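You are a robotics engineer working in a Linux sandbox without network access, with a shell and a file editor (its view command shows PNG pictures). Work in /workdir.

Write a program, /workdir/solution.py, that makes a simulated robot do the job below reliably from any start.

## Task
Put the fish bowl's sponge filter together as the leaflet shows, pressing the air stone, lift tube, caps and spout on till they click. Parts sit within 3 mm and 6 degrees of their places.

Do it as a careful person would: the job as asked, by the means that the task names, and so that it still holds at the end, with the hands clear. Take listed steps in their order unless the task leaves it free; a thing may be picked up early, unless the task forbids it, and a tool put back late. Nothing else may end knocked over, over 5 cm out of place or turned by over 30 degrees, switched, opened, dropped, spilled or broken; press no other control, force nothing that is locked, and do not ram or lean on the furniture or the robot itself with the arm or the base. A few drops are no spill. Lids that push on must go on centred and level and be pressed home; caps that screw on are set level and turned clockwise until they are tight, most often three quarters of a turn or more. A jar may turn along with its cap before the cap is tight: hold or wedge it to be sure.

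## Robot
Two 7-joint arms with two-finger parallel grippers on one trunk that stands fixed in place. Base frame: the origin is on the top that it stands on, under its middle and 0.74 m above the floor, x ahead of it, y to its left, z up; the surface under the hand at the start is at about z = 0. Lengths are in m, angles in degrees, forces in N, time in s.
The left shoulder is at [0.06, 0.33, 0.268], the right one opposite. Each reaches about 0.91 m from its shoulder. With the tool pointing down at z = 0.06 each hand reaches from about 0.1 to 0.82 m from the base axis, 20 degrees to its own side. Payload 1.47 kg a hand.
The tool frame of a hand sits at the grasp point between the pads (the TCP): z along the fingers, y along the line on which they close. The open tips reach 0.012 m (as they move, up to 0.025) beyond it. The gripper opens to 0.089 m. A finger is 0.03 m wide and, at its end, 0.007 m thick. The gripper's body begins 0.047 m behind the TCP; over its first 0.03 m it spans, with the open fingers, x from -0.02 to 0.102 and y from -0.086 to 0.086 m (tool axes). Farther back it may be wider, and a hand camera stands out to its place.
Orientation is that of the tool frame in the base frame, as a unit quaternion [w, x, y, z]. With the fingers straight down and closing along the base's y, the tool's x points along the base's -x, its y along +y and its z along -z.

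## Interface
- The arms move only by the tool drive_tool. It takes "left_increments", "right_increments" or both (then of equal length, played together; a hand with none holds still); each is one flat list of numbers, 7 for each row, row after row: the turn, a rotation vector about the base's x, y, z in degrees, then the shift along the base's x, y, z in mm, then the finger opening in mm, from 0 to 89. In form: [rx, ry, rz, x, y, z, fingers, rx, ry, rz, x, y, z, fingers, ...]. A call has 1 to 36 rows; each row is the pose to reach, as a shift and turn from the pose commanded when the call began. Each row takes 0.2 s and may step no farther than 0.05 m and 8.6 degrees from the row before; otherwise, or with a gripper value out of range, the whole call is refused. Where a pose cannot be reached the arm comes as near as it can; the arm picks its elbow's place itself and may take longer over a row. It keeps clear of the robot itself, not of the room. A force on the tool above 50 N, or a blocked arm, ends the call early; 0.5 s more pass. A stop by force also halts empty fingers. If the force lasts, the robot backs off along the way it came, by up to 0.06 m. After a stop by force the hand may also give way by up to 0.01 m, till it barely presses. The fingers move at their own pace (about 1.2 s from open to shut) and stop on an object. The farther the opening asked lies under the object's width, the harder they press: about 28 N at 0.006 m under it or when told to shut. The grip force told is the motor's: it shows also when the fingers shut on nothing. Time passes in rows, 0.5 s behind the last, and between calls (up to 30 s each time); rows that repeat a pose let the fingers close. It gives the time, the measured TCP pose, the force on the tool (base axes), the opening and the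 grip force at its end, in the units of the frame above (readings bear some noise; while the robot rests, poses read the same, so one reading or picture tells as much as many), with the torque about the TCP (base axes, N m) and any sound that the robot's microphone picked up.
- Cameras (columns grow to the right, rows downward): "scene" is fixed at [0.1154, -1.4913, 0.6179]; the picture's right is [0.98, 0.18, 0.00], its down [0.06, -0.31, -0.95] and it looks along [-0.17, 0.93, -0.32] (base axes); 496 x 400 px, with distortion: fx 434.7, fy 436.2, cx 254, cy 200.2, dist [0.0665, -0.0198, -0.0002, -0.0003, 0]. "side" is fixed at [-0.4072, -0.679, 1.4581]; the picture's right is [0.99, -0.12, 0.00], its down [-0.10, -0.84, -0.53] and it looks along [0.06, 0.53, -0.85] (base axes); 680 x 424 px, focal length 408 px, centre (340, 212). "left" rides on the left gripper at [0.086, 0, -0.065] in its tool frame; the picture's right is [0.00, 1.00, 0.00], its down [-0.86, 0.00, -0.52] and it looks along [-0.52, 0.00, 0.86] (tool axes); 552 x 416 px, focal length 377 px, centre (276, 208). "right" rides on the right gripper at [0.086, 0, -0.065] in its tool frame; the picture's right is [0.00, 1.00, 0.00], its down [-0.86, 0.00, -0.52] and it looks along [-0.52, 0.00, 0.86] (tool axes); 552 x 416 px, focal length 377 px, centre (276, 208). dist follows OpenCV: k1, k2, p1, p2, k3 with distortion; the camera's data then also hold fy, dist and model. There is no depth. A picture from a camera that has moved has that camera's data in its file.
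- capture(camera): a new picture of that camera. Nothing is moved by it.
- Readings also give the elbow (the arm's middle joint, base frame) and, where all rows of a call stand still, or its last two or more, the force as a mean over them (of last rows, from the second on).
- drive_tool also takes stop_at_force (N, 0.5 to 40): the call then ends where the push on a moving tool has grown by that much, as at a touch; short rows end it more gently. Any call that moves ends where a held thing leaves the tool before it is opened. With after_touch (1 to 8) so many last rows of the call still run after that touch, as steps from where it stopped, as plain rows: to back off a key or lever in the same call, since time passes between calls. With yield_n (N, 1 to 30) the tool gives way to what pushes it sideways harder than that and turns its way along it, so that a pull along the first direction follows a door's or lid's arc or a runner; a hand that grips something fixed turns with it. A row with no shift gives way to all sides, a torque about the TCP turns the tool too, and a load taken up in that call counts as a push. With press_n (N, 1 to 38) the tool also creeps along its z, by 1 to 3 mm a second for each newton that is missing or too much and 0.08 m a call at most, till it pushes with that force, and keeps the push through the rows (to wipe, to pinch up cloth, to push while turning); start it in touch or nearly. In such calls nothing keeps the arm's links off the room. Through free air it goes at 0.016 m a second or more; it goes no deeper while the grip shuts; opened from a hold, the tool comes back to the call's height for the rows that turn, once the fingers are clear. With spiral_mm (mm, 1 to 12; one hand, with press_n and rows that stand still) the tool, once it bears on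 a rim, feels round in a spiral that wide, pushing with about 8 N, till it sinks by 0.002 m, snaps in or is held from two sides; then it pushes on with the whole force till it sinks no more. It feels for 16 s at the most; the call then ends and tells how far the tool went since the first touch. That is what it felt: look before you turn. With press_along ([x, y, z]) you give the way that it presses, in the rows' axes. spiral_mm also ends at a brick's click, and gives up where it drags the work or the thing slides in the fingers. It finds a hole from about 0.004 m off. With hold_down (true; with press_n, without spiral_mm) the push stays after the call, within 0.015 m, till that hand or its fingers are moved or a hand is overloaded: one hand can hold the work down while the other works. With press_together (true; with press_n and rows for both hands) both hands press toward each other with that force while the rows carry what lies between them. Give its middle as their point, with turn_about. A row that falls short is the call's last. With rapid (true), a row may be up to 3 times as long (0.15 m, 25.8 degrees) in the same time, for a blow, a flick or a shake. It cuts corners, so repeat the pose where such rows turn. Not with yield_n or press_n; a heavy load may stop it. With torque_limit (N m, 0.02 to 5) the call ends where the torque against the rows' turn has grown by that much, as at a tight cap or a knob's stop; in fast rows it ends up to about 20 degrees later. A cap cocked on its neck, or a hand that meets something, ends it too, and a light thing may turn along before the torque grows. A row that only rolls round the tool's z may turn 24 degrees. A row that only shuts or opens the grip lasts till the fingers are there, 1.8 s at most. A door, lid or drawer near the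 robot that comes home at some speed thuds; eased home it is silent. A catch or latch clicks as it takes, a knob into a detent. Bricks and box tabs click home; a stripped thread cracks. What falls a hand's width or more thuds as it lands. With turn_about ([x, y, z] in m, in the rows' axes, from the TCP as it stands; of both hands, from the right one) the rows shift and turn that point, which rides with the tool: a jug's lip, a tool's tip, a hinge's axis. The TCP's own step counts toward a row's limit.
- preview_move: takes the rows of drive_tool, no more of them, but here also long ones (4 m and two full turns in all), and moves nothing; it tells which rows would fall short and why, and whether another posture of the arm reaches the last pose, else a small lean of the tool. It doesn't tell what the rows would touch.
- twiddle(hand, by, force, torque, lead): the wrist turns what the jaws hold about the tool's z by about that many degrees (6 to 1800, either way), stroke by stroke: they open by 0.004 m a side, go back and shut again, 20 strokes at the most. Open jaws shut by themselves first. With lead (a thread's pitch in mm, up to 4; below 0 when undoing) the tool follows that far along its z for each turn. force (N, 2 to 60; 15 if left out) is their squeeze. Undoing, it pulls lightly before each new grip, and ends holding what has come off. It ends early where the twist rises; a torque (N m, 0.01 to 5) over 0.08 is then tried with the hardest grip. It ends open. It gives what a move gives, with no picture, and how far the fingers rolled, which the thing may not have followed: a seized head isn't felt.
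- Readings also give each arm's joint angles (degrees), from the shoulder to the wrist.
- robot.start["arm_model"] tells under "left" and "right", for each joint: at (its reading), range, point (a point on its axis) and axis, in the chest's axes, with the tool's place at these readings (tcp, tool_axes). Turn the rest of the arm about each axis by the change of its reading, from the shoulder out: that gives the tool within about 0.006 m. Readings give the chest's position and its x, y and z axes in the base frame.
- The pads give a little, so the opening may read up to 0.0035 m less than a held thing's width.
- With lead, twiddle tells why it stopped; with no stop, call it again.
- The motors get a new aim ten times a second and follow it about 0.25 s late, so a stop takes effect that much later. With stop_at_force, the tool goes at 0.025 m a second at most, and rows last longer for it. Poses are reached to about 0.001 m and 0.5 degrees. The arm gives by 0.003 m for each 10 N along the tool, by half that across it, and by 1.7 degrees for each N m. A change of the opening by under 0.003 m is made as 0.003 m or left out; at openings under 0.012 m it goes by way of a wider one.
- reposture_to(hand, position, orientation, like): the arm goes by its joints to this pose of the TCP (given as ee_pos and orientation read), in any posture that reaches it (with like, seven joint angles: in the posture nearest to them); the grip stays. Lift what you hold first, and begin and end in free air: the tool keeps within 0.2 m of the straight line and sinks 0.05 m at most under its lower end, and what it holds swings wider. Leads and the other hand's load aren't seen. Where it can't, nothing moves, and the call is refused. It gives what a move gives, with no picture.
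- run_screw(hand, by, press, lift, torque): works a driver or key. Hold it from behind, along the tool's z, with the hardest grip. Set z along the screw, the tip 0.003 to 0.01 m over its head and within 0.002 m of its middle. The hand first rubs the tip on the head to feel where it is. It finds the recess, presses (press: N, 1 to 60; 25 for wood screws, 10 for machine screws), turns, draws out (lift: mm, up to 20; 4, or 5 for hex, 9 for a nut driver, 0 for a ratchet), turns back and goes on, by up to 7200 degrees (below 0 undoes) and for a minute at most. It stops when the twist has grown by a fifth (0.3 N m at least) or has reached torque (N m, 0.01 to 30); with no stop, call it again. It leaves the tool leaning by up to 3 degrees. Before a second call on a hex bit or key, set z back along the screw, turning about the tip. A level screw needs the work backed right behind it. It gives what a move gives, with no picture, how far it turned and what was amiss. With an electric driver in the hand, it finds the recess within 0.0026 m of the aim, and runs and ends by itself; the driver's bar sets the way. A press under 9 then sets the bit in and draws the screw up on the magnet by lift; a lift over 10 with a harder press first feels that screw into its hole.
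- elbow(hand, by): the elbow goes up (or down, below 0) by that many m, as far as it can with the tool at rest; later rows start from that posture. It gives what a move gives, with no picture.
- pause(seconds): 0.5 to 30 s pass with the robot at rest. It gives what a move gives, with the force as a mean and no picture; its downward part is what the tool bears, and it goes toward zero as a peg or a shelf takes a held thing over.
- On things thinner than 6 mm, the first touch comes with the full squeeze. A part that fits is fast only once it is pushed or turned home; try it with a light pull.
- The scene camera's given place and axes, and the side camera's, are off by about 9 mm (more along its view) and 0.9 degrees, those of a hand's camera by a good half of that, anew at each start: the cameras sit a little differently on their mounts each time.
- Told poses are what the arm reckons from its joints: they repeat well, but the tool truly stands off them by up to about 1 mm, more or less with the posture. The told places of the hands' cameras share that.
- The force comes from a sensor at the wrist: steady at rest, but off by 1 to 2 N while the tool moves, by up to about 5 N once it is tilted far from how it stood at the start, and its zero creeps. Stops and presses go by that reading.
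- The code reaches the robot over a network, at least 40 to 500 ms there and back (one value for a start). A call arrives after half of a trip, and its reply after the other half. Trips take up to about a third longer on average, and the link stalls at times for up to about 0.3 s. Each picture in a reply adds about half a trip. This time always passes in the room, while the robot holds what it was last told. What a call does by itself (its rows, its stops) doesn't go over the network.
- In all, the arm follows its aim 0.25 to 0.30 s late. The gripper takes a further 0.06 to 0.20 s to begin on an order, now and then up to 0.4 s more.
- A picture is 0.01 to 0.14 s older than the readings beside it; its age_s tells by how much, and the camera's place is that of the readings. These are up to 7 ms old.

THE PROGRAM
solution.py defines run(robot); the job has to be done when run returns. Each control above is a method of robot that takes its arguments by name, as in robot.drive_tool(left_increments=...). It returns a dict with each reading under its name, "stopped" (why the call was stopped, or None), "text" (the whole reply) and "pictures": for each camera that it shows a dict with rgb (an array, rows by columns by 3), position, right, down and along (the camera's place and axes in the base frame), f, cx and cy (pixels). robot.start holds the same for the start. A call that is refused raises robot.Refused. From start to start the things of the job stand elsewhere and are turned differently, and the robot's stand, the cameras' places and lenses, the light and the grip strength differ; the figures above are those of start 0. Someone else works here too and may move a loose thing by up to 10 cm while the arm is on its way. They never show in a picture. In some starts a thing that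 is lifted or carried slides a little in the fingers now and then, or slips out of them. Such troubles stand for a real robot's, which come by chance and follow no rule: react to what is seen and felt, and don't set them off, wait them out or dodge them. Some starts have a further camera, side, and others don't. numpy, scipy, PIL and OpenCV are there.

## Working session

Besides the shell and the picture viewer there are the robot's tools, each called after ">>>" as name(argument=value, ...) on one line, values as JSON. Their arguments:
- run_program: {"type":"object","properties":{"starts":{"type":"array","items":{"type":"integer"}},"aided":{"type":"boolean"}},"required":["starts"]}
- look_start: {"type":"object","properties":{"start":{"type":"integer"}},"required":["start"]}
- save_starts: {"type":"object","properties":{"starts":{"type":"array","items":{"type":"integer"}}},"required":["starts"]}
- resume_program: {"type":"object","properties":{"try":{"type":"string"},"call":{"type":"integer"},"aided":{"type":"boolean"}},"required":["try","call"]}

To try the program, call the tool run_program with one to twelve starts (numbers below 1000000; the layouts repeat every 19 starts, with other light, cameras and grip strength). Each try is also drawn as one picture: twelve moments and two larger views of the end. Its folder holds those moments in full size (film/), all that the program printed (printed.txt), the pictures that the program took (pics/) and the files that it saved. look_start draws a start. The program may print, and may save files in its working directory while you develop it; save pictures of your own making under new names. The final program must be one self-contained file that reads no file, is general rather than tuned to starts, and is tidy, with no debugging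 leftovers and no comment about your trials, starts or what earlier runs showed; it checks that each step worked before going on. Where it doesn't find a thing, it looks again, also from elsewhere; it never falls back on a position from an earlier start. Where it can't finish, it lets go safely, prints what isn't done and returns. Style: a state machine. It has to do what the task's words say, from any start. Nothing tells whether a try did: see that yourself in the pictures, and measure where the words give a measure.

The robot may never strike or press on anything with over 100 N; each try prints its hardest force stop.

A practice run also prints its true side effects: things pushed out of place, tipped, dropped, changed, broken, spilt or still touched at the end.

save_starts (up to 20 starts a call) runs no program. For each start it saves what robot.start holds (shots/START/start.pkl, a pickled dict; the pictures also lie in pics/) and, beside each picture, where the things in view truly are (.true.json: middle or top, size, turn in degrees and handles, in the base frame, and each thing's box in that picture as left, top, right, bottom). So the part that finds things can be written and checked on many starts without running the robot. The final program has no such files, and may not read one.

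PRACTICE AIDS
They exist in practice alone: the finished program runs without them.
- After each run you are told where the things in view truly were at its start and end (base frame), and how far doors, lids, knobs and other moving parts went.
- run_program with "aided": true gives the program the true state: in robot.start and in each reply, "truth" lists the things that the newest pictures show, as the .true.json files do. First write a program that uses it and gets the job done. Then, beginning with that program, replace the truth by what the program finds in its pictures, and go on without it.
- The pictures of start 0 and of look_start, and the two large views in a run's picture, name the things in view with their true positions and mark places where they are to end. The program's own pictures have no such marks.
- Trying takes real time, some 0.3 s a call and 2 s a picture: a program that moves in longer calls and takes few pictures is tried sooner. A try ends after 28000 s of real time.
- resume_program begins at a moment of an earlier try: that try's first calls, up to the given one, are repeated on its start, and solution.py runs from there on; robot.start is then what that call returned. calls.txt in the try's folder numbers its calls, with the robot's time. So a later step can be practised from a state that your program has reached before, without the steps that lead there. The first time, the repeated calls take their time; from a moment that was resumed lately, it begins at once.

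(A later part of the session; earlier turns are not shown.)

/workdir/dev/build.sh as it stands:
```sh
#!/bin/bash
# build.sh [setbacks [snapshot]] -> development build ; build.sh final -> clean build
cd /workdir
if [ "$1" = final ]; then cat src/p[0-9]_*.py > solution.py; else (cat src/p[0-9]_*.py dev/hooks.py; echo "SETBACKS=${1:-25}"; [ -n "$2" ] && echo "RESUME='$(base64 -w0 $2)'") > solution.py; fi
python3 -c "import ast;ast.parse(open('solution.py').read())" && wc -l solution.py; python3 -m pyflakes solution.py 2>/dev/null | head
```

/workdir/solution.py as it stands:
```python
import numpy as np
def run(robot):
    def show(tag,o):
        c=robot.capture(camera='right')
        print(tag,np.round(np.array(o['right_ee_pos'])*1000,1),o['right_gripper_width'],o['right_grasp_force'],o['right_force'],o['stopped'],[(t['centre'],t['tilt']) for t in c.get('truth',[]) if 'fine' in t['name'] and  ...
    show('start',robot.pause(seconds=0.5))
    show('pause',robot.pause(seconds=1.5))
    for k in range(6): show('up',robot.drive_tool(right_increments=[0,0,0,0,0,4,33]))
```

```bash
cd /workdir && sed -n 340,650p src/p5_job.py; cat dev/hooks.py
```

```text
            spread = spread_of([0.003, 0.0003, slide], np.maximum([0.5, pivot, 0.5], spins))
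            results.append((fit([held], [view], others, spread, radii, frame=view.tool.R) - doubt, held.pose))
        support, pose = max(results, key=lambda result: result[0])
        held.pose = pose if support > 0.35 else gripped
        if not hand.is_propped and Patch(held.kind, held.middle, [view], others).overlap(held) < 0.4:
            hand.load = None
            raise Trouble(f"the {kind.name} is no longer between the fingers")
        hand.load.pose = view.tool.inverse() @ held.pose

    def set_down(self):
        """Lays or stands the part on a free spot."""
        hand, goal = self.hand, self.course.goal
        self.go((goal.pose @ hand.load.pose.inverse()).shifted(0.06 * Z))
        self.measure_load(hand.look())
        tool = goal.pose @ hand.load.pose.inverse()
        hand.settle(tool.shifted(0.06 * Z))
        unloaded = hand.force
        hand.feel(tool.shifted(-0.004 * Z), 0.012 + self.course.fall)
        hand.relax(unloaded)
        if hand.pose.p[2] > tool.p[2] + self.course.fall + 0.006:
            self.withdraw(0.04)
            raise Trouble("something is on the spot that looked free")
        hand.settle(hand.pose.shifted(0.0005 * Z))
        self.part = self.let_go()
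        self.bench.loose.append(self.part)
        self.lays += 1
        self.setbacks += 2 * (self.lays > 5)
        self.withdraw(0.05)
        return State.INSPECT

    def measure_seat(self):
        """Measures the held part and its seat in one picture."""
        bench, seat, view = self.bench, self.seat, self.hand.look()
        self.measure_load(view)
        if not bench.refit_assembly([view]):
            raise Trouble("the filter is not where it was")
        self.target = seat.pose(bench.foot)
        if seat.kind is not SPOUT:
            held = view.carried[0].pose
            self.target.R = turn(swing(held.axis, Z)) @ held.R
        if seat.goes_on is not FOOT:
            tube = next(other.part for other in self.seats if other.kind is seat.goes_on and other.side == seat.side)
            seen = Thing(tube.kind, tube.pose)
            fit([seen], [view], bench.things(but=tube), spread_of(0.0003, [0.6, 0.6, 0]), FINE_RADII)
            self.target = self.target.shifted(level(seen.pose @ (tube.kind.length * Z) - self.target.p))

    def over_seat(self, height, aside=np.zeros(3)):
        """The tool's pose that holds the part this high over its place."""
        return self.target.shifted(height * Z + aside) @ self.hand.load.pose.inverse()

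    def way_left(self):
        """How high the held part is over its place."""
        return (self.hand.pose @ self.hand.load.pose.p)[2] - self.target.p[2]

    def back_off(self):
        self.hand.move(self.hand.pose.shifted((self.seat.depth + 0.01 - self.way_left()) * Z), 0.004)
        raise Trouble(f"the {self.seat.kind.name} does not go on")

    def align(self):
        """Holds the part over its seat till a picture shows the two in line."""
        hand, hover = self.hand, self.seat.hover
        self.target = Pose(self.seat.pose(self.bench.foot).p, self.course.goal.pose.R)
        self.go(self.over_seat(hover))
        self.at_seat, self.clicks, self.pushes = True, self.rig.clicks(), 0
        for _ in range(3):
            self.measure_seat()
            tool = self.over_seat(hover)
            if hand.pose.is_near(tool, 0.005, 4):
                break
            hand.settle(tool, tolerance=0.002)
        return State.THREAD

    def thread(self):
        """Gets the part started on its seat: by light tries round the measured place, at last in a spiral."""
        hand, seat = self.hand, self.seat
        if not hand.feel(self.over_seat(seat.depth + 0.004), 0.0, 5):
            hand.move(hand.pose.shifted(0.003 * Z))
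        self.unloaded = hand.force
        if not any(self.try_on() for _ in range(6 if seat.kind in SPONGES else 12)):
            if self.tries >= 2 and seat.kind not in SPONGES:
                hand.settle(self.over_seat(seat.depth + 0.003), hand.load.pose.p)
                hand.spiral(9)
                hand.relax(self.unloaded)
            if not self.is_threaded():
                self.back_off()
        return State.TRUE_UP if seat.kind is SPOUT and not self.clicked else State.PRESS

    def try_on(self):
        """Lowers the part at the likeliest spot, and lifts it again if it doesn't go on there."""
        hand, depth, soft = self.hand, self.seat.depth, self.seat.kind in SPONGES
        frame = turn(heading(hand.pose.R[:, 0]) * Z)[:, :2]
        hand.settle(self.over_seat(depth + 0.003, frame @ self.hunch.best()), hand.load.pose.p, (0.0004, 0.0004, 0.0015))
        hand.sink(self.way_left() - depth + 0.006, 0.01, 3.5 if soft else 6)
        if soft and self.is_firm():
            hand.sink(self.way_left() - depth + 0.008, 0.01, 6)
        if self.is_threaded():
            return True
        self.hunch.missed((hand.pose @ hand.load.pose.p - self.target.p) @ frame)
        if soft:
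            hand.load.pose = hand.load.pose.shifted(max(0.0, depth - 0.001 - self.way_left()) * hand.pose.R[2])
        hand.move(hand.pose.shifted(0.003 * Z), 0.002)
        return False

    def is_firm(self):
        """A sponge stops giving between the fingers once the tube is in it."""
        return self.hand.width > self.course.grasp.width - 0.005

    def is_threaded(self):
        return self.clicked or (self.way_left() < self.seat.depth - 0.0028 and self.is_firm())

    def true_up(self):
        """Turns the spout on its tube till the nozzle points away from the air inlet."""
        hand = self.hand
        hand.relax(self.unloaded)
        for _ in range(2):
            self.measure_seat()
            spout = hand.pose @ hand.load.pose
            error = wrap(heading(self.target.R[:, 0]) - heading(spout.R[:, 0]))
            if abs(error) < 1.5:
                break
            hand.move(hand.pose.turned(error * Z, spout.p))
        return State.PRESS

    def press(self):
        """Leads the part down to its place, presses it till it clicks if it is one that does, and lets go."""
        hand, kind = self.hand, self.seat.kind
        fall = self.planner().shortfall(self.over_seat(0), self.course.grasp.width + RELEASE) * (kind in SPONGES)
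        for force in (5, 10, 15) if kind in SPONGES else (5, 6, 9):
            hand.sink(self.way_left() - (fall or -0.003), 0.007, force)
            if self.way_left() < fall + 0.0035 or self.clicked:
                break
            if force == 6 and kind in TUBES:
                hand.spiral(9)
            hand.relax(self.unloaded)
        if kind.clicks and self.way_left() < 0.006 and not self.clicked:
            hand.press(self.way_left() + 0.005, self.HARDEST_PUSH, self.unloaded)
        hand.relax(self.unloaded)
        if not self.clicked and self.way_left() > (self.seat.depth - 0.009 if kind in SPONGES else 0.004):
            self.back_off()
        self.let_go()
        self.withdraw(0.03 + kind.bite)
        return State.CHECK

    def seated(self, seat, views, others):
        """The part as the views show it on its seat; None if it isn't there."""
        home = seat.pose(self.bench.foot)
        spread = spread_of([0.0005, 0.0005, 0.003], [2, 2, 8 * (seat.kind is SPOUT)])
        best, found = 0.2, None
        for high in np.arange(0, seat.depth + 0.004, 0.008):
            part = Thing(seat.kind, home.shifted(high * Z))
            support = fit([part], views, others, spread, COARSE_RADII)
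            worth = support * Patch(seat.kind, part.middle, views, others).overlap(part) - 0.1 * (high > 0)
            if worth > best:
                best, found = worth, part
            if best > 0.6:
                break
        return found

    def errors(self, part):
        """How far a part stands above its place, and by how much a spout has to be turned."""
        home = self.seat.pose(self.bench.foot)
        askew = wrap(heading(home.R[:, 0]) - heading(part.pose.R[:, 0])) * (part.kind is SPOUT)
        return part.pose.p[2] - home.p[2], askew

    def check(self):
        """Looks whether the part sits in its place: from where the hand is and, in doubt, from round it."""
        bench, seat = self.bench, self.seat
        self.at_seat = False
        bench.pending = [Thing(seat.kind, seat.pose(bench.foot).shifted(seat.depth * Z))]
        for closer in (False, True):
            middle = seat.pose(bench.foot) @ seat.kind.middle
            views = self.look_round(middle, slants=(45, 31)) if closer else [self.hand.look()]
            bench.refit_assembly(views, [Thing(seat.kind, seat.pose(bench.foot))])
            part = self.part = self.seated(seat, views, bench.things())
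            if part and np.less(np.abs(self.errors(part)), (0.002, 3)).all():
                break
        if part is None:
            raise Trouble(f"the {seat.kind.name} is not in its place")
        high, askew = self.errors(part)
        unpressed = high > 0.0025 or (seat.kind.clicks and not self.clicked)
        if unpressed and self.pushes < 2:
            return State.PUSH
        if high > 0.004 and not self.clicked and self.lays < 4:
            self.lays += 1
            bench.loose.append(part)
            return State.PLAN
        if abs(askew) > 3 and self.twists < 4:
            return State.TWIST
        if unpressed or abs(askew) > 6:
            self.flaws.append(f"the {seat.kind.name} may not sit right")
        part.pose = seat.pose(bench.foot)
        seat.part, self.part, bench.pending = part, None, []
        bench.fitted.append(part)
        print(f"{seat.kind.name} fitted")
        return State.CHOOSE

    def push(self):
        """Pushes a part that stands on its seat home with the finger tips."""
        hand, kind, high = self.hand, self.seat.kind, self.errors(self.part)[0]
        self.pushes, self.at_seat = self.pushes + 1, True
        opening = 0.02 if kind in SPONGES else 0.0
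        top = self.seat.pose(self.bench.foot) @ (kind.length * Z)
        planner = self.planner()
        tools = [Pose(top + (tip_reach(opening) - 0.001) * Z, tool_axes(yaw)) for yaw in range(0, 360, 15)]
        tool = min(tools, key=lambda tool: planner.shortfall(tool.shifted(0.002 * Z), opening) / 0.001
                   + planner.crowding(tool.shifted(0.002 * Z), opening) + planner.effort(hand, tool))
        hand.opening = opening
        self.hover(tool.shifted((high + 0.02) * Z))
        unloaded = hand.force
        hand.feel(tool.shifted(-0.002 * Z), high + 0.008)
        beyond, most = (0.004, self.HARDEST_PUSH) if kind.clicks else (0.001, 12)
        hand.press(hand.pose.p[2] - tool.p[2] + beyond, most, unloaded)
        hand.relax(unloaded)
        self.withdraw(0.045)
        hand.fingers(0.05)
        return State.CHECK

    def twist(self):
        """Takes the spout again where it sits and turns its nozzle straight."""
        self.twists, self.at_seat = self.twists + 1, True
        self.use(self.course.hand)
        hand, grasp, askew = self.hand, self.course.grasp, self.errors(self.part)[1]
        home = self.seat.pose(self.bench.foot)
        tool = home.turned(-askew * Z, home.p) @ grasp.held.pose.inverse()
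        hand.opening = grasp.width + RELEASE
        self.hover(tool.shifted(0.04 * Z))
        if hand.feel(tool, 0.004):
            hand.settle(tool)
            hand.fingers(grasp.width - SPOUT.squeeze)
            hand.drive([hand.pose.turned(share * askew * Z, home.p) for share in np.linspace(0, 1.2, 12)])
            hand.fingers(grasp.width + RELEASE)
        self.withdraw(0.05)
        return State.CHECK

    # ---- ending

    def review(self):
        """Looks at the finished filter's top parts, which sit right only if all under them do."""
        bench = self.bench
        views = self.look_round(bench.foot.pose @ (0.08 * Z), (0.24, 0.28), (50, 40, 31))
        bench.refit_assembly(views)
        for seat in self.seats:
            if seat.kind in (CAP, SPOUT) and self.seated(seat, views, bench.things(but=seat.part)) is None:
                bench.fitted.remove(seat.part)
                seat.part = None
                raise Trouble(f"the {seat.kind.name} is no longer in its place")
        self.go(self.hand.parking)
        print("; ".join(self.flaws) or "the filter is put together")
        return State.DONE

    def replan(self, goals, limit):
        """A new plan for the part as it is held now. Tells whether there is one."""
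        hand = self.hand
        grasp = replace(self.course.grasp, held=Thing(hand.load.kind, hand.load.pose))
        course = self.planner().placing(hand, grasp, goals, limit)
        if course.hand:
            self.course = course
        return course.hand is not None

    def plan_to_put_away(self):
        if not self.replan(self.planner().rest_goals(self.hand.load.kind, inverted=True), 30):
            raise Trouble(f"there is no room to put the {self.hand.load.kind.name} down")

    def recover(self):
        """After a setback: tries again with the part in the hand, puts it down, or looks at everything anew."""
        hand, bench = self.hand, self.bench
        self.part = None
        if hand.load and self.at_seat and self.clicked:
            self.let_go()
        if hand.load is None:
            if self.at_seat:
                hand.move(hand.pose.shifted(0.04 * way_out(hand.pose)), 0.008)
            return State.CHECK if self.at_seat else State.SURVEY
        self.measure_load(hand.look())
        self.tries += 1
        if self.course.goal.seat and self.tries < 4:
            if not bench.refit_assembly([hand.look()]):
                bench.find_assembly(self.look_round(bench.foot.middle, (0.3, 0.34)))
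            if self.replan(self.planner().seat_goals(self.seat), 10):
                return State.ALIGN
        self.at_seat = False
        self.plan_to_put_away()
        return State.SET_DOWN

    def give_up(self):
        """Puts down what the hand holds, clears the work and tells what is left to do."""
        hand = self.hand

        def put_away():
            self.plan_to_put_away()
            self.set_down()

        def lower_here():
            hand.sink(hand.pose.p[2], 0.0, 3)
            self.let_go()
            self.withdraw(0.06)

        for step in (put_away, lower_here, None):
            try:
                if step is None:
                    self.go(hand.parking)
                elif hand.load is not None:
                    step()
            except Exception as trouble:
                print(trouble)
        print("not done:", ", ".join(kind.name for kind in self.wanted()) or "the last check")
        return State.DONE


def run(robot):
    Job(robot).run()


# ================= DEV HOOKS
import os, time, pickle, traceback
_LOG=None; _VIEWS=[]; _N=[0]; _JOB=[None]; _DEPTH=[0]; _TRUTH={}
def dbg(*a):
    print(*a,file=_LOG,flush=True)
def _r(v,k=1): return np.round(np.asarray(v,float),k).tolist()
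_look=Hand.look
def look(self):
    v=_look(self); v.number=_N[0]; pickle.dump(dict(n=v.number,hand=self.name,width=self.width,truth=_TRUTH.get('now'),calls=_CALLS[0],state=_JOB[0].state),open('views.pk','ab')); _N[0]+=1; _VIEWS.append(v); return v
Hand.look=look
_call=Rig.call; _CALLS=[0]
def call(self,control,**a):
    o=_call(self,control,**a); _CALLS[0]+=1; job=_JOB[0]
    if control=='capture' and o.get('truth'): _TRUTH['now']=o['truth']
    if control=='drive_tool':
        h=job.hand; opts={k:v for k,v in a.items() if 'increments' not in k}
        extra=[l for l in o['text'].split('\n') if l and not l.startswith(('time','left_','right_','chest','left j','right j','truth'))]
        if job.state in ('thread','press','true_up','push','twist') or extra or opts or (job.state=='pick' and len(a[h.name+'_increments'])==21):
            rows=a[h.name+'_increments']
            dbg('      #%d n%d d%s'%(_CALLS[0],len(rows)//7,_r(rows[-4:-1])),opts or '','p',_r(h.pose.p/MM),'F',_r(h.force),'w%.1f g%.1f'%(h.width/MM,h.reading('grasp_force')),('tip '+str(_r(h.pose@h.load.pose.p/MM))) if h.load and job.state in('thread','press') else '',o.get('heard') or '',' '.join(extra).replace('the force on the tool changed by as much as was asked; the commanded pose now lies on the row\'s line, as far along as the','FORCE')[:150])
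    if control=='preview_move' and 'fall short' in o['text']: dbg('      preview',o['text'][o['text'].find('('):][:140])
    if control=='reposture_to': dbg('      reposture')
    return o
Rig.call=call
_fit=fit
def fit(things,views,*a,**k):
    p0=things[0].pose; m0=things[0].middle; s=_fit(things,views,*a,**k); fr=k.get('frame',np.eye(3))
    if not _DEPTH[0]: dbg('    fit',things[0].kind.name,len(things),'v',[v.number for v in views],'sup %.2f'%s,'d',_r(fr.T@(things[0].middle-m0)/MM),'r',_r(fr.T@turn_vector(things[0].pose.R@p0.R.T)))
    return s
_locate=locate
def locate(*a,**k):
    _DEPTH[0]+=1
    try: t,w=_locate(*a,**k)
    finally: _DEPTH[0]-=1
    if _JOB[0].state=='inspect': dbg('    locate',t.kind.name,_r(t.middle/MM),'tilt %.0f worth %.2f'%(t.tilt,w))
    return t,w
_hollow=hollowness
def hollowness(*a):
    h=_hollow(*a); dbg('    hollow',h and round(h,2)); return h
_overlap=Patch.overlap
def overlap(self,t):
    o=_overlap(self,t)
    if not _DEPTH[0]: dbg('      overlap %s %.2f'%(t.kind.name,o))
    return o
Patch.overlap=overlap
def _draw(job,state):
    for v in _VIEWS:
        im=np.clip(v.image*(v.hand.tint if v.hand.tint is not None else 1),0,255).astype(np.uint8)[...,::-1].copy(); b=job.bench
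        things=[t for t in b.loose+b.assembly+[b.board]+b.leaflets[:1] if t is not None]
        if job.part is not None and job.part not in things: things.append(job.part)
        things+=v.carried
        for t in things:
            if v.shows(v.project(t.corners)).any() or t.kind in(BOARD,LEAFLET):
                for p in v.project(v.outline(t,[o for o in things if o is not t and o.kind is not BOARD])[0]): cv2.circle(im,(int(p[0]*16),int(p[1]*16)),10,(0,0,255),-1,cv2.LINE_AA,4)
        cv2.putText(im,'%d %s'%(v.number,state),(4,16),0,.6,(0,255,255),2); cv2.imwrite('ov/%03d.jpg'%v.number,im,[cv2.IMWRITE_JPEG_QUALITY,92])
    _VIEWS.clear()
import io, zlib, base64
class _P(pickle.Pickler):
    def persistent_id(s,o):
        if isinstance(o,View): return 'None'
        if isinstance(o,Rig): return 'RIG'
        if isinstance(o,(type,Kind)):
            for k,v in list(globals().items()):
                if v is o and (isinstance(o,Kind) or o.__module__==__name__): return k
class _U(pickle.Unpickler):
    def persistent_load(s,k): return None if k=='None' else s.rig if k=='RIG' else globals()[k]
def _snap(job):
    if job.bench.ground is not None: job.bench.ground.charts={}
    b=io.BytesIO(); _P(b).dump(dict(job.__dict__,overview=[],_n=_N[0],_c=_CALLS[0],_sounds=job.rig.sounds,_readings={k:v for k,v in job.rig.readings.items() if k not in('pictures','truth','text')})); return zlib.compress(b.getvalue())
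def restore(blob,robot):
    job=Job.__new__(Job); rig=Rig.__new__(Rig); rig.robot=robot; u=_U(io.BytesIO(zlib.decompress(blob))); u.rig=rig; job.__dict__.update(u.load())
    rig.sounds=job._sounds; rig.readings=job._readings; _N[0]=job._n; _CALLS[0]=job._c; _JOB[0]=job; return job
def _wrap(name):
    f=getattr(Job,name)
    def g(self):
        self.state=name; t0=time.process_time(); dbg('%s  [t %.0f call %d pic %d %s]'%(name.upper(),self.rig.readings['time'],_CALLS[0],_N[0],self.hand.name),self.seat.kind.name if self.seat else '')
        if name not in('choose','plan'): open('states/%04d_%s.pk'%(_CALLS[0],name),'wb').write(_snap(self))
        try: return f(self)
        except Trouble as e: dbg('  TROUBLE',e); raise
        except Exception: dbg(traceback.format_exc()); raise
        finally:
            if name=='plan' and self.course:
                p=self.course; g=p.grasp; tl=p.goal.pose@g.held.pose.inverse()
                dbg('    plan %s %s cost %.1f g%.1f w%.0f+%.0f lean %.0f/%.0f yaw %.0f/%.0f fall %.0f held %s cpu %.1f'%(p.hand.name,'SEAT' if p.goal.seat else 'rest%s%d'%(_r(p.goal.pose.p[:2],2),angle(p.goal.pose.axis,Z)),p.cost,g.cost,g.width/MM,(g.opening-g.width)/MM,lean(g.tool),lean(tl),lean_and_yaw(g.tool.R)[1],lean_and_yaw(tl.R)[1],p.fall/MM,_r(g.held.middle/MM),time.process_time()-t0))
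            if name=='sort_out': dbg('    loose',[(t.kind.name[:6],_r(t.middle[:2],2)) for t in self.bench.loose])
            if name=='align' and self.target is not None and self.hand.load: dbg('    target',_r(self.target.p/MM),'held mid',_r(self.hand.pose@self.hand.load.middle/MM))
            if name in('align','check','inspect','set_down') and self.seat and 'now' in _TRUTH:
                key=self.seat.kind.name.split()[0]; dbg('    truth',[(_r(np.array(t['centre'])/MM,0),t['tilt'],t['yaw']) for t in _TRUTH['now'] if key in t['name'] and (key!='strainer' or 'tube' in t['name'])])
            _draw(self,name)
            pickle.dump(dict(state=name,calls=_CALLS[0],mounts=[(h.mount.p,h.mount.R,h.tint) for h in self.hands]),open('last.pkl','wb'))
    setattr(Job,name,g)
for _s in State:
    if _s is not State.DONE: _wrap(_s.name.lower())
RESUME=None
def run(robot):
    global _LOG
    _LOG=open('log.txt','w'); os.makedirs('ov',exist_ok=True); os.makedirs('states',exist_ok=True); _N[0]=_CALLS[0]=0
    if RESUME: job=restore(base64.b64decode(RESUME),robot); first=State[job.state.upper()]; job.setbacks=0
    else: job=Job(robot); _JOB[0]=job; job.state=''; first=State.SURVEY
    job.MOST_SETBACKS=int(SETBACKS); job.run(first); dbg('END t %.0f calls %d pics %d setbacks %d cpu %.0f'%(job.rig.readings['time'],_CALLS[0],_N[0],job.setbacks,time.process_time()))
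```

```bash
cd /workdir && dev/build.sh && cat src/p4_plan.py
```

```text
2384 solution.py
# ---------------------------------------------------------------- planning

RELEASE = 0.009


@dataclass
class Purchase:
    """Where the pads can bear on a part: the part's pose once it is gripped and, in its frame, the direction
    of closing, the line of touch midway between the pads and the point on it to aim at."""
    cost: float
    pose: Pose
    closing: np.ndarray
    width: float
    line: np.ndarray
    aim: np.ndarray
    least_play: float = 0.0


@dataclass
class Grasp:
    """A way to take a part: the tool's pose, and the part as it then lies in the tool's frame."""
    tool: Pose
    held: Thing
    width: float
    opening: float
    cost: float


@dataclass
class Goal:
    """A pose to bring a part to, how far it may fall to get there, and the cost of what has to follow."""
    pose: Pose
    fall: float = 0.0
    onward: float = 0.0
    seat: Seat = None


@dataclass
class Plan:
    hand: Hand = None
    grasp: Grasp = None
    goal: Goal = None
    fall: float = 0.0
    cost: float = 14.0


def lean(tool):
    return angle(tool.axis, -Z)


def way_out(tool):
    """The direction nearest to straight up in which the pads slide off a part."""
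    return unit(Z - tool.R[:, 1] * tool.R[2, 1])


def is_hidden(target, eye, things):
    for thing in things:
        back = thing.pose.inverse()
        for solid in thing.kind.solids:
            enter, leave = solid.crossing(back @ eye, back.R @ (target - eye))
            if 0 < enter < min(leave, 0.95):
                return True
    return False


def purchases(part):
    """Across the part, end to end, or, for the air stone, askew, so that the closing fingers turn it."""
    kind, pose, lying = part.kind, part.pose, 60 < part.tilt < 120
    line = np.arange(0.0005, kind.length, MM)[:, None] * Z
    aim, width = (kind.length - kind.bite / 2) * Z, 2 * kind.radius
    if kind is SPOUT:
        off = (NOZZLE_LENGTH - kind.radius) / 2 * X
        on_nozzle = line[np.abs(line[:, 2] - NOZZLE_HEIGHT) < NOZZLE_RADIUS] + off
        for side in (-1, 1):
            yield Purchase(0, pose, side * Y, width, line, aim)
            yield Purchase(1.5, pose, side * X, NOZZLE_LENGTH + kind.radius, on_nozzle, NOZZLE_HEIGHT * Z + off)
    else:
        across = unit(np.cross(Z, pose.axis)) if 1 < part.tilt < 179 else Y
        across = unit(across - pose.axis * (across @ pose.axis))
        pose = Pose(pose.p, np.c_[np.cross(across, pose.axis), across, pose.axis])
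        for spin in range(0, 360, 15):
            yield Purchase(0, pose @ Pose(axes=turn(spin * Z)), Y, width, line, aim)
    for side in (-1, 1) * lying:
        if kind in TUBES + (STONE,):
            for share in (0.25, 0.5):
                yield Purchase(2, pose, side * Y, width, line, share * kind.length * Z)
        if kind not in TUBES:
            chord = np.arange(-0.6 * kind.radius, 0.61 * kind.radius, MM)[:, None] * np.cross(pose.R[2], Z)
            yield Purchase(1.5, pose, side * Z, kind.length, kind.middle + chord, kind.middle)
        for skew in (-25, -13, 13, 25) * (kind is STONE):
            yield Purchase(3, pose.turned(skew * Z, part.middle), side * Y, width, line, kind.middle, abs(skew) / 2 * MM)


def lean_cost(degrees):
    return 0.012 * degrees + 0.3 * (degrees / 45) ** 2


def approaches(part, slope):
    """Each purchase with each direction that the fingers can come from, the most upright first."""
    found = []
    for purchase in purchases(part):
        pose, closing = purchase.pose, purchase.pose.R @ purchase.closing
        if abs(closing[2]) > slope:
            continue
        straight = pose.R[:, 0] if purchase.closing[2] else -pose.axis
        for degrees in range(-180, 180, 5 if 60 < part.tilt < 120 or part.kind is SPOUT else 10):
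            along = turn(degrees * closing) @ straight
            if angle(along, -Z) < 57:
                axes = np.c_[np.cross(closing, along), closing, along]
                found.append((purchase.cost + lean_cost(angle(along, -Z)), purchase, axes))
    return sorted(found, key=lambda entry: entry[0])


class Planner:
    """Weighs ways to grip a part and to bring it to its seat, or to where it can be gripped better."""

    def __init__(self, bench, hands, active, part=None, shunned=()):
        self.bench, self.hands, self.active, self.part, self.shunned = bench, hands, active, part, shunned
        self.relief = bench.relief(but=part)
        self.efforts = {}

    def effort(self, hand, tool, rise=0.05):
        """How awkward it is for an arm to come down to a pose."""
        key = (hand.name, rise, *(tool.p / 0.004).round(), *tool.R.ravel().round(2))
        if key not in self.efforts:
            self.efforts[key] = max(self.posture(hand, tool.shifted(up * Z)) for up in {0, rise})
        return self.efforts[key]

    def posture(self, hand, tool):
        joints = hand.chain.solve(tool)
        if joints is None or hand.chain.forearm_gap(joints, self.relief) < 0:
            return np.inf
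        body = tool @ body_skin()[::5]
        nearness = [max(0.0, 0.1 - np.linalg.norm((body - post.pose.p)[:, :2], axis=1).min())
                    for post in self.bench.posts]
        other_shoulder = hand.chain.shoulder * [1, -1, 1] + [0, 0.06 * hand.side, 0.015]
        nearness.append(max(0.0, 0.1 - np.linalg.norm(body - other_shoulder, axis=1).min()))
        if max(nearness) > 0.022:
            return np.inf
        refusals = sum(tool.is_near(Pose(level(pose.p) + tool.p * Z, pose.R), 0.03, 20) for pose in hand.barred)
        return hand.chain.strain(joints) + sum(nearness) / 0.012 + 3 * refusals

    def shortfall(self, tool, opening):
        """How far the hand would have to rise from a pose to be clear of everything."""
        width = round(opening / MM)
        return max(0.0, 0.0007 - self.relief.gap(tool @ finger_skin(width), 0.002),
                   0.003 - self.relief.gap(tool @ bulk_skin(width), 0.004))

    def crowding(self, tool, opening):
        """A cost for coming close to things."""
        width = round(opening / MM)
        fingers = self.relief.gaps(tool @ finger_skin(width), (0.004, 0.006, 0.012))
        bulk = self.relief.gaps(tool @ bulk_skin(width), (0.008, 0.014, 0.026))
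        return float(np.less(fingers, 0) @ [1.0, 0.5, 0.25] + np.less(bulk, [0.0025, 0.005, 0.008]) @ [0.8, 0.3, 0.15])

    def grasp(self, kind, purchase, axes):
        """The best place for the pads on a line of touch, coming from one direction; None if there is none."""
        pose, width = purchase.pose, purchase.width
        line, aim, tip = pose @ purchase.line, pose @ purchase.aim, tip_reach(width)
        spots = np.array([(x, 0, tip - depth) for x in np.arange(-12, 12.1, 2) * MM
                          for depth in np.linspace(0.002, kind.bite / 2, 10)])
        touch = (line - aim) @ axes + spots[:, None]
        aside, beyond = np.abs(touch[..., 0]), touch[..., 2] - tip
        length = ((aside < 0.014) & (beyond < -0.0013) & (aside + beyond < 0.0113)).sum(1) * MM
        wanted = min(kind.bite - 0.001, len(line) * MM)
        costs = 2 * (1 - np.minimum(length / wanted, 1)) + np.abs(spots[:, 0]) / 0.02
        best = None
        for play, tight in ((0.014, 0.0), (0.009, 0.4), (0.005, 1.2)):
            if play < purchase.least_play:
                break
            tips = np.vstack([tip_skin(round(opening / MM)) for opening in (width, width + play)])
            gaps = self.relief.gaps(tips @ axes.T + (aim - spots @ axes.T)[:, None], (0.002, 0.004, 0.006))
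            totals = np.where((gaps[0] > 0.0008) & (length > 0.0045),
                              costs + tight + 1.0 * (gaps[1] < 0) + 0.5 * (gaps[2] < 0), np.inf)
            k = totals.argmin()
            tool = Pose(aim - axes @ spots[k], axes)
            if np.isfinite(totals[k]) and self.shortfall(tool, width + play) == 0:
                cost = costs[k] + tight + self.crowding(tool, width + play)
                if best is None or cost < best.cost:
                    best = Grasp(tool, Thing(kind, tool.inverse() @ pose), width, width + play, cost)
                if gaps[2][k] > 0:
                    break
        return best

    def blindness(self, hand, grasp, goal):
        """A cost for a seat that fitted parts hide from the camera while the part hovers over it."""
        if goal.seat is None:
            return 0.0
        hovering = goal.pose.shifted(goal.seat.hover * Z)
        eye = (hovering @ grasp.held.pose.inverse() @ hand.mount).p
        entry = goal.pose.p + goal.seat.depth * Z
        hiding = [thing for thing in self.bench.fitted if norm(level(thing.middle - entry)) > 0.01]
        return 0.8 * sum(is_hidden(point, eye, hiding) for point in (entry, hovering.p))

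    def placing(self, hand, grasp, goals, limit):
        """The cheapest of the goals for a part in this grasp, as a plan."""
        best, options = Plan(cost=limit), []
        for goal in goals:
            tool = goal.pose @ grasp.held.pose.inverse()
            if lean(tool) < (47 if goal.seat else 53) and abs(tool.R[2, 1]) < 0.3:
                options.append((goal.onward + (1.8 if goal.seat else 1) * lean_cost(lean(tool)), goal, tool))
        for cost, goal, tool in sorted(options, key=lambda option: option[0]):
            if cost >= best.cost:
                break
            opening = grasp.width + RELEASE
            fall = self.shortfall(tool, opening)
            if fall <= goal.fall:
                tool = tool.shifted(fall * Z)
                cost += fall / 0.012 + self.crowding(tool, opening) + self.blindness(hand, grasp, goal)
                if cost < best.cost:
                    cost += self.effort(hand, tool)
                if cost < best.cost:
                    best = Plan(hand, grasp, goal, fall, cost)
        return best

    def cheapest(self, part, goals, limit=Plan.cost, slope=0.6):
        """The cheapest plan that takes a part to one of the goals."""
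        best, least = Plan(cost=limit), min(goal.onward for goal in goals)
        ups = np.array([goal.pose.R[2] for goal in goals])
        for cost, purchase, axes in approaches(part, slope):
            if cost + least > best.cost - 0.1:
                break
            if (ups @ (purchase.pose.R.T @ axes[:, 2])).min() > -np.cos(np.radians(47 if goals[0].seat else 53)):
                continue
            grasp = self.grasp(part.kind, purchase, axes)
            if grasp is None:
                continue
            cost += grasp.cost + 2 * sum(grasp.tool.is_near(tool, 0.02, 20) for tool in self.shunned)
            cost += 0.4 * (part.kind is SPOUT) * (1 - grasp.held.pose.R[0, 0])
            for hand in self.hands:
                spent = cost + 1.2 * (hand is not self.active)
                if spent + least < best.cost:
                    spent += self.effort(hand, grasp.tool)
                if spent + least < best.cost:
                    plan = self.placing(hand, grasp, goals, best.cost - spent)
                    if plan.hand:
                        plan.cost += spent
                        best = plan
        return best

    def seat_goals(self, seat):
        pose = seat.pose(self.bench.foot)
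        return [Goal(pose @ Pose(axes=turn(spin * Z)), 0.018 * (seat.kind in SPONGES), seat=seat)
                for spin in (range(0, 360, 15) if seat.kind is not SPOUT else [0])]

    def goals_on(self, spot, kind, groups, following):
        """Goals on a spot, from groups of attitudes that look alike, with the cost of the best that can follow."""
        goals = []
        for group in groups:
            things = [resting(kind, axes, spot, self.bench.ground) for axes in group]
            if self.relief.gap(things[0].pose @ kind_skin(kind), 0.004) > -0.001:
                onward = self.cheapest(things[0], following, 22.0, 0.25).cost if following else 0.0
                goals += [Goal(thing.pose, 0.008, onward + 1.5 * (thing.tilt > 45)) for thing in things]
        return goals

    def rest_goals(self, kind, seat=None, inverted=False):
        """Poses on the free board; given the seat, each with the cost of going on from there."""
        yaws = [turn(yaw * Z) for yaw in range(0, 360, 15)]
        rolls = [[SPOUT_ROLL, 90], [-SPOUT_ROLL, -90]] if kind is SPOUT else [[0, 180]]
        lying = [[yaw @ turn(90 * Y) @ turn(roll * Z) for roll in group] for yaw in yaws[::2] for group in rolls]
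        standing = [[yaw] for yaw in yaws[::2]] if kind is SPOUT else [yaws] * kind.stands
        on_head = [[axes @ turn(180 * X) for axes in group] for group in standing] * inverted
        final, goals = self.seat_goals(seat) if seat else [], []
        for spot in self.bench.free_spots(self.relief):
            upright = self.goals_on(spot, kind, standing, final)
            flat = self.goals_on(spot, kind, lying, final and (upright or final))
            goals += upright + flat + self.goals_on(spot, kind, on_head, final and (flat or final))
        return goals

    def plan(self, seat, lay_anew=False):
        """Straight to the seat if that goes well, else by way of a free spot. None if there is no grip."""
        direct = Plan() if lay_anew else self.cheapest(self.part, self.seat_goals(seat))
        if direct.cost > (3.5 if self.part.tilt < 45 else 5.5):
            goals = self.rest_goals(seat.kind, seat, self.part.tilt > 120)
            staged = self.cheapest(self.part, goals, direct.cost - 1.5 if direct.hand else 36) if goals else Plan()
            if staged.hand:
                return staged
        return direct if direct.hand else None

    def shoves(self):
        """The ways that the part can be pushed along the ground, each with the room that it has at the end."""
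        skin = self.part.pose @ kind_skin(self.part.kind)
        floor = skin[:, 2].min()
        room = (np.minimum(room_map(self.relief.heights > floor + 0.004), 0.04)
                + np.minimum(room_map(self.relief.heights > 0.05), 0.12))
        least = min(0.0, self.relief.gap(skin)) - 0.002
        for way in map(toward, range(0, 360, 15)):
            for length in np.arange(0.005, 0.051, 0.005):
                if self.relief.gap(skin + length * way) < least:
                    break
                if length > 0.018:
                    yield room[Relief.cells(self.part.middle + length * way)] + 0.3 * length, length * way

    def nudge(self):
        """A stroke of the shut fingers that pushes the part to where it has more room: hand, start and shift."""
        part, best = self.part, (12.0, None, None, None)
        skin, shoves = part.pose @ kind_skin(part.kind), sorted(self.shoves(), key=lambda shove: -shove[0])
        leans = [np.zeros(3)] + [degrees * toward(bearing) for degrees in (20, 35) for bearing in range(0, 360, 45)]
        for (room, shift), leaning, quarter in itertools.product(shoves, leans, range(4)):
            cost = (shoves[0][0] - room) / 0.01 + lean_cost(norm(leaning)) + 0.5 * (quarter % 2 == 0)
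            if cost > best[0]:
                continue
            way, axes = unit(shift), tool_axes(heading(shift) + 90 * quarter, leaning)
            tips = finger_skin(0) @ axes.T
            tips = tips[tips[:, 2] < tips[:, 2].min() + np.ptp(skin[:, 2]) / 2]
            place = level(part.middle - tips.mean(0)) + (skin[:, 2].min() + 0.002 - tips[:, 2].min()) * Z
            start = Pose(place + ((skin @ way).min() - 0.004 - ((tips + place) @ way).max()) * way, axes)
            rise = max(self.shortfall(start.shifted(share * shift), 0) for share in (0, 0.3, 0.6, 1))
            if rise > 0.4 * np.ptp(skin[:, 2]):
                continue
            start = start.shifted(rise * Z)
            cost += self.crowding(start, 0) + 2 * sum(start.is_near(tool, 0.02, 20) for tool in self.shunned)
            for hand in self.hands:
                spent = cost + max(self.effort(hand, start), self.effort(hand, start.shifted(shift)))
                if spent < best[0]:
                    best = (spent, hand, start, shift)
        if best[1] is None:
            raise Trouble(f"the fingers can't get at the {part.kind.name}")
        return best[1:]

    def viewpoints(self, hand, target, bearings, slants, distances):
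        """Poses from which a hand's camera sees a place, each with its cost and bearing, the cheapest first."""
        airspace, found = self.bench.airspace(), []
        hiding = [thing for thing in self.bench.things(self.part) if norm(level(thing.middle - target)) > 0.02]
        for bearing in bearings:
            for (k, distance), (j, slant) in itertools.product(enumerate(distances), enumerate(slants)):
                tool = hand.view_pose(target, distance, bearing, slant)
                eye = (tool @ hand.mount).p
                if airspace.gap(tool @ hand.skin(hand.OPEN), 0.016) > 0.002 and not is_hidden(target, eye, hiding):
                    found.append((0.5 * (k + j) + self.effort(hand, tool, 0), bearing, tool))
                    if found[-1][0] < 0.5 * (k + j + 1):
                        break
        return sorted((entry for entry in found if entry[0] < 5), key=lambda entry: entry[0])
```

```bash
cd /workdir && cat dev/th.py; ls runs | tail -30; ls runs/024_start7 data dev
```

```text
import re,sys,glob,numpy as np
for f in sorted(glob.glob(f'/workdir/runs/{sys.argv[1]}/log.txt')):
    s=f.split('start')[1].split('/')[0]; L=open(f).read().split('\n')
    for i,l in enumerate(L):
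        if l.strip().startswith('plan '): m=re.search(r'plan (.).*lean \d+/(\d+) yaw \S+/(\S+)',l); plan=m[1]+m[2]+' y'+m[3]
        if l.strip().startswith('target'): tg=np.array(eval(re.search(r'target (\[.*?\])',l)[1])); hm=np.array(eval(re.search(r'mid (\[.*?\])',l)[1])); tr=eval(L[i+1].strip()[6:]) if 'truth' in L[i+1] else []; tr=min(tr,key=lambda t:np.linalg.norm(t[0]-hm)) if tr else (hm,-1)
        if l.startswith('THREAD') and sys.argv[2] in l:
            j=i+1; out=[]
            while not re.match('CHECK|RECOVER|END',L[j]):
                x=L[j]; j+=1
                if x.startswith('PRESS'): out.append('|')
                if ('stop_at' in x or 'spiral' in x) and 'tip' in x:
                    t=np.array(eval(re.search(r'tip (\[.*?\])',x)[1])); w=float(re.search(r' w([\d.]+)',x)[1])
                    out.append('%s%+.1f%+.1f:%.0f%s'%('S'*('spiral' in x),*(t-tg)[:2],t[2],'R' if w>38 and 'sponge' in l else ''))
            if len(sys.argv)>3 or L[j].startswith('RECOVER') or len(out)>8: print(s,l.split('] ')[1][0],plan,'err',(np.array(tr[0])-hm).round(0),tr[1],' '.join(out[1:]),L[j][:3])
017_start3
017_start5
017_start8
017_start9
018_start1
019_start1
020_start1
020_start2
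020_start3
021_start0
021_start10
021_start12
021_start13
021_start2
021_start4
021_start5
021_start9
022_start2
023_start0
024_start11
024_start14
024_start15
024_start16
024_start17
024_start18
024_start2
024_start6
024_start7
024_start8
025_start7
data:
0.pkl
1.pkl
10.pkl
12.pkl
13.pkl
14.pkl
15.pkl
16.pkl
17.pkl
2.pkl
3.pkl
4.pkl
5.pkl
6.pkl
7.pkl
8.pkl
9.pkl
benches.pk

dev:
a1.py
base0.py
build.sh
collect.py
colors.py
d1.npy
ed.py
hooks.py
m1.py
m2.py
m3.py
m4.py
measure.py
mkbench.py
mock.py
mont.py
off.py
p1.py
p2.py
p3.py
pecks.py
pk2.py
selfc.py
short.py
showlog.py
sl.sh
t1.py
th.py
v1.py
v2.py
v3.py
v4.py
v5.py
v6.py
zoom.py

runs/024_start7:
calls.txt
film
film.png
last.pkl
log.txt
ov
pics
printed.txt
solution.py
states
views.pk
```

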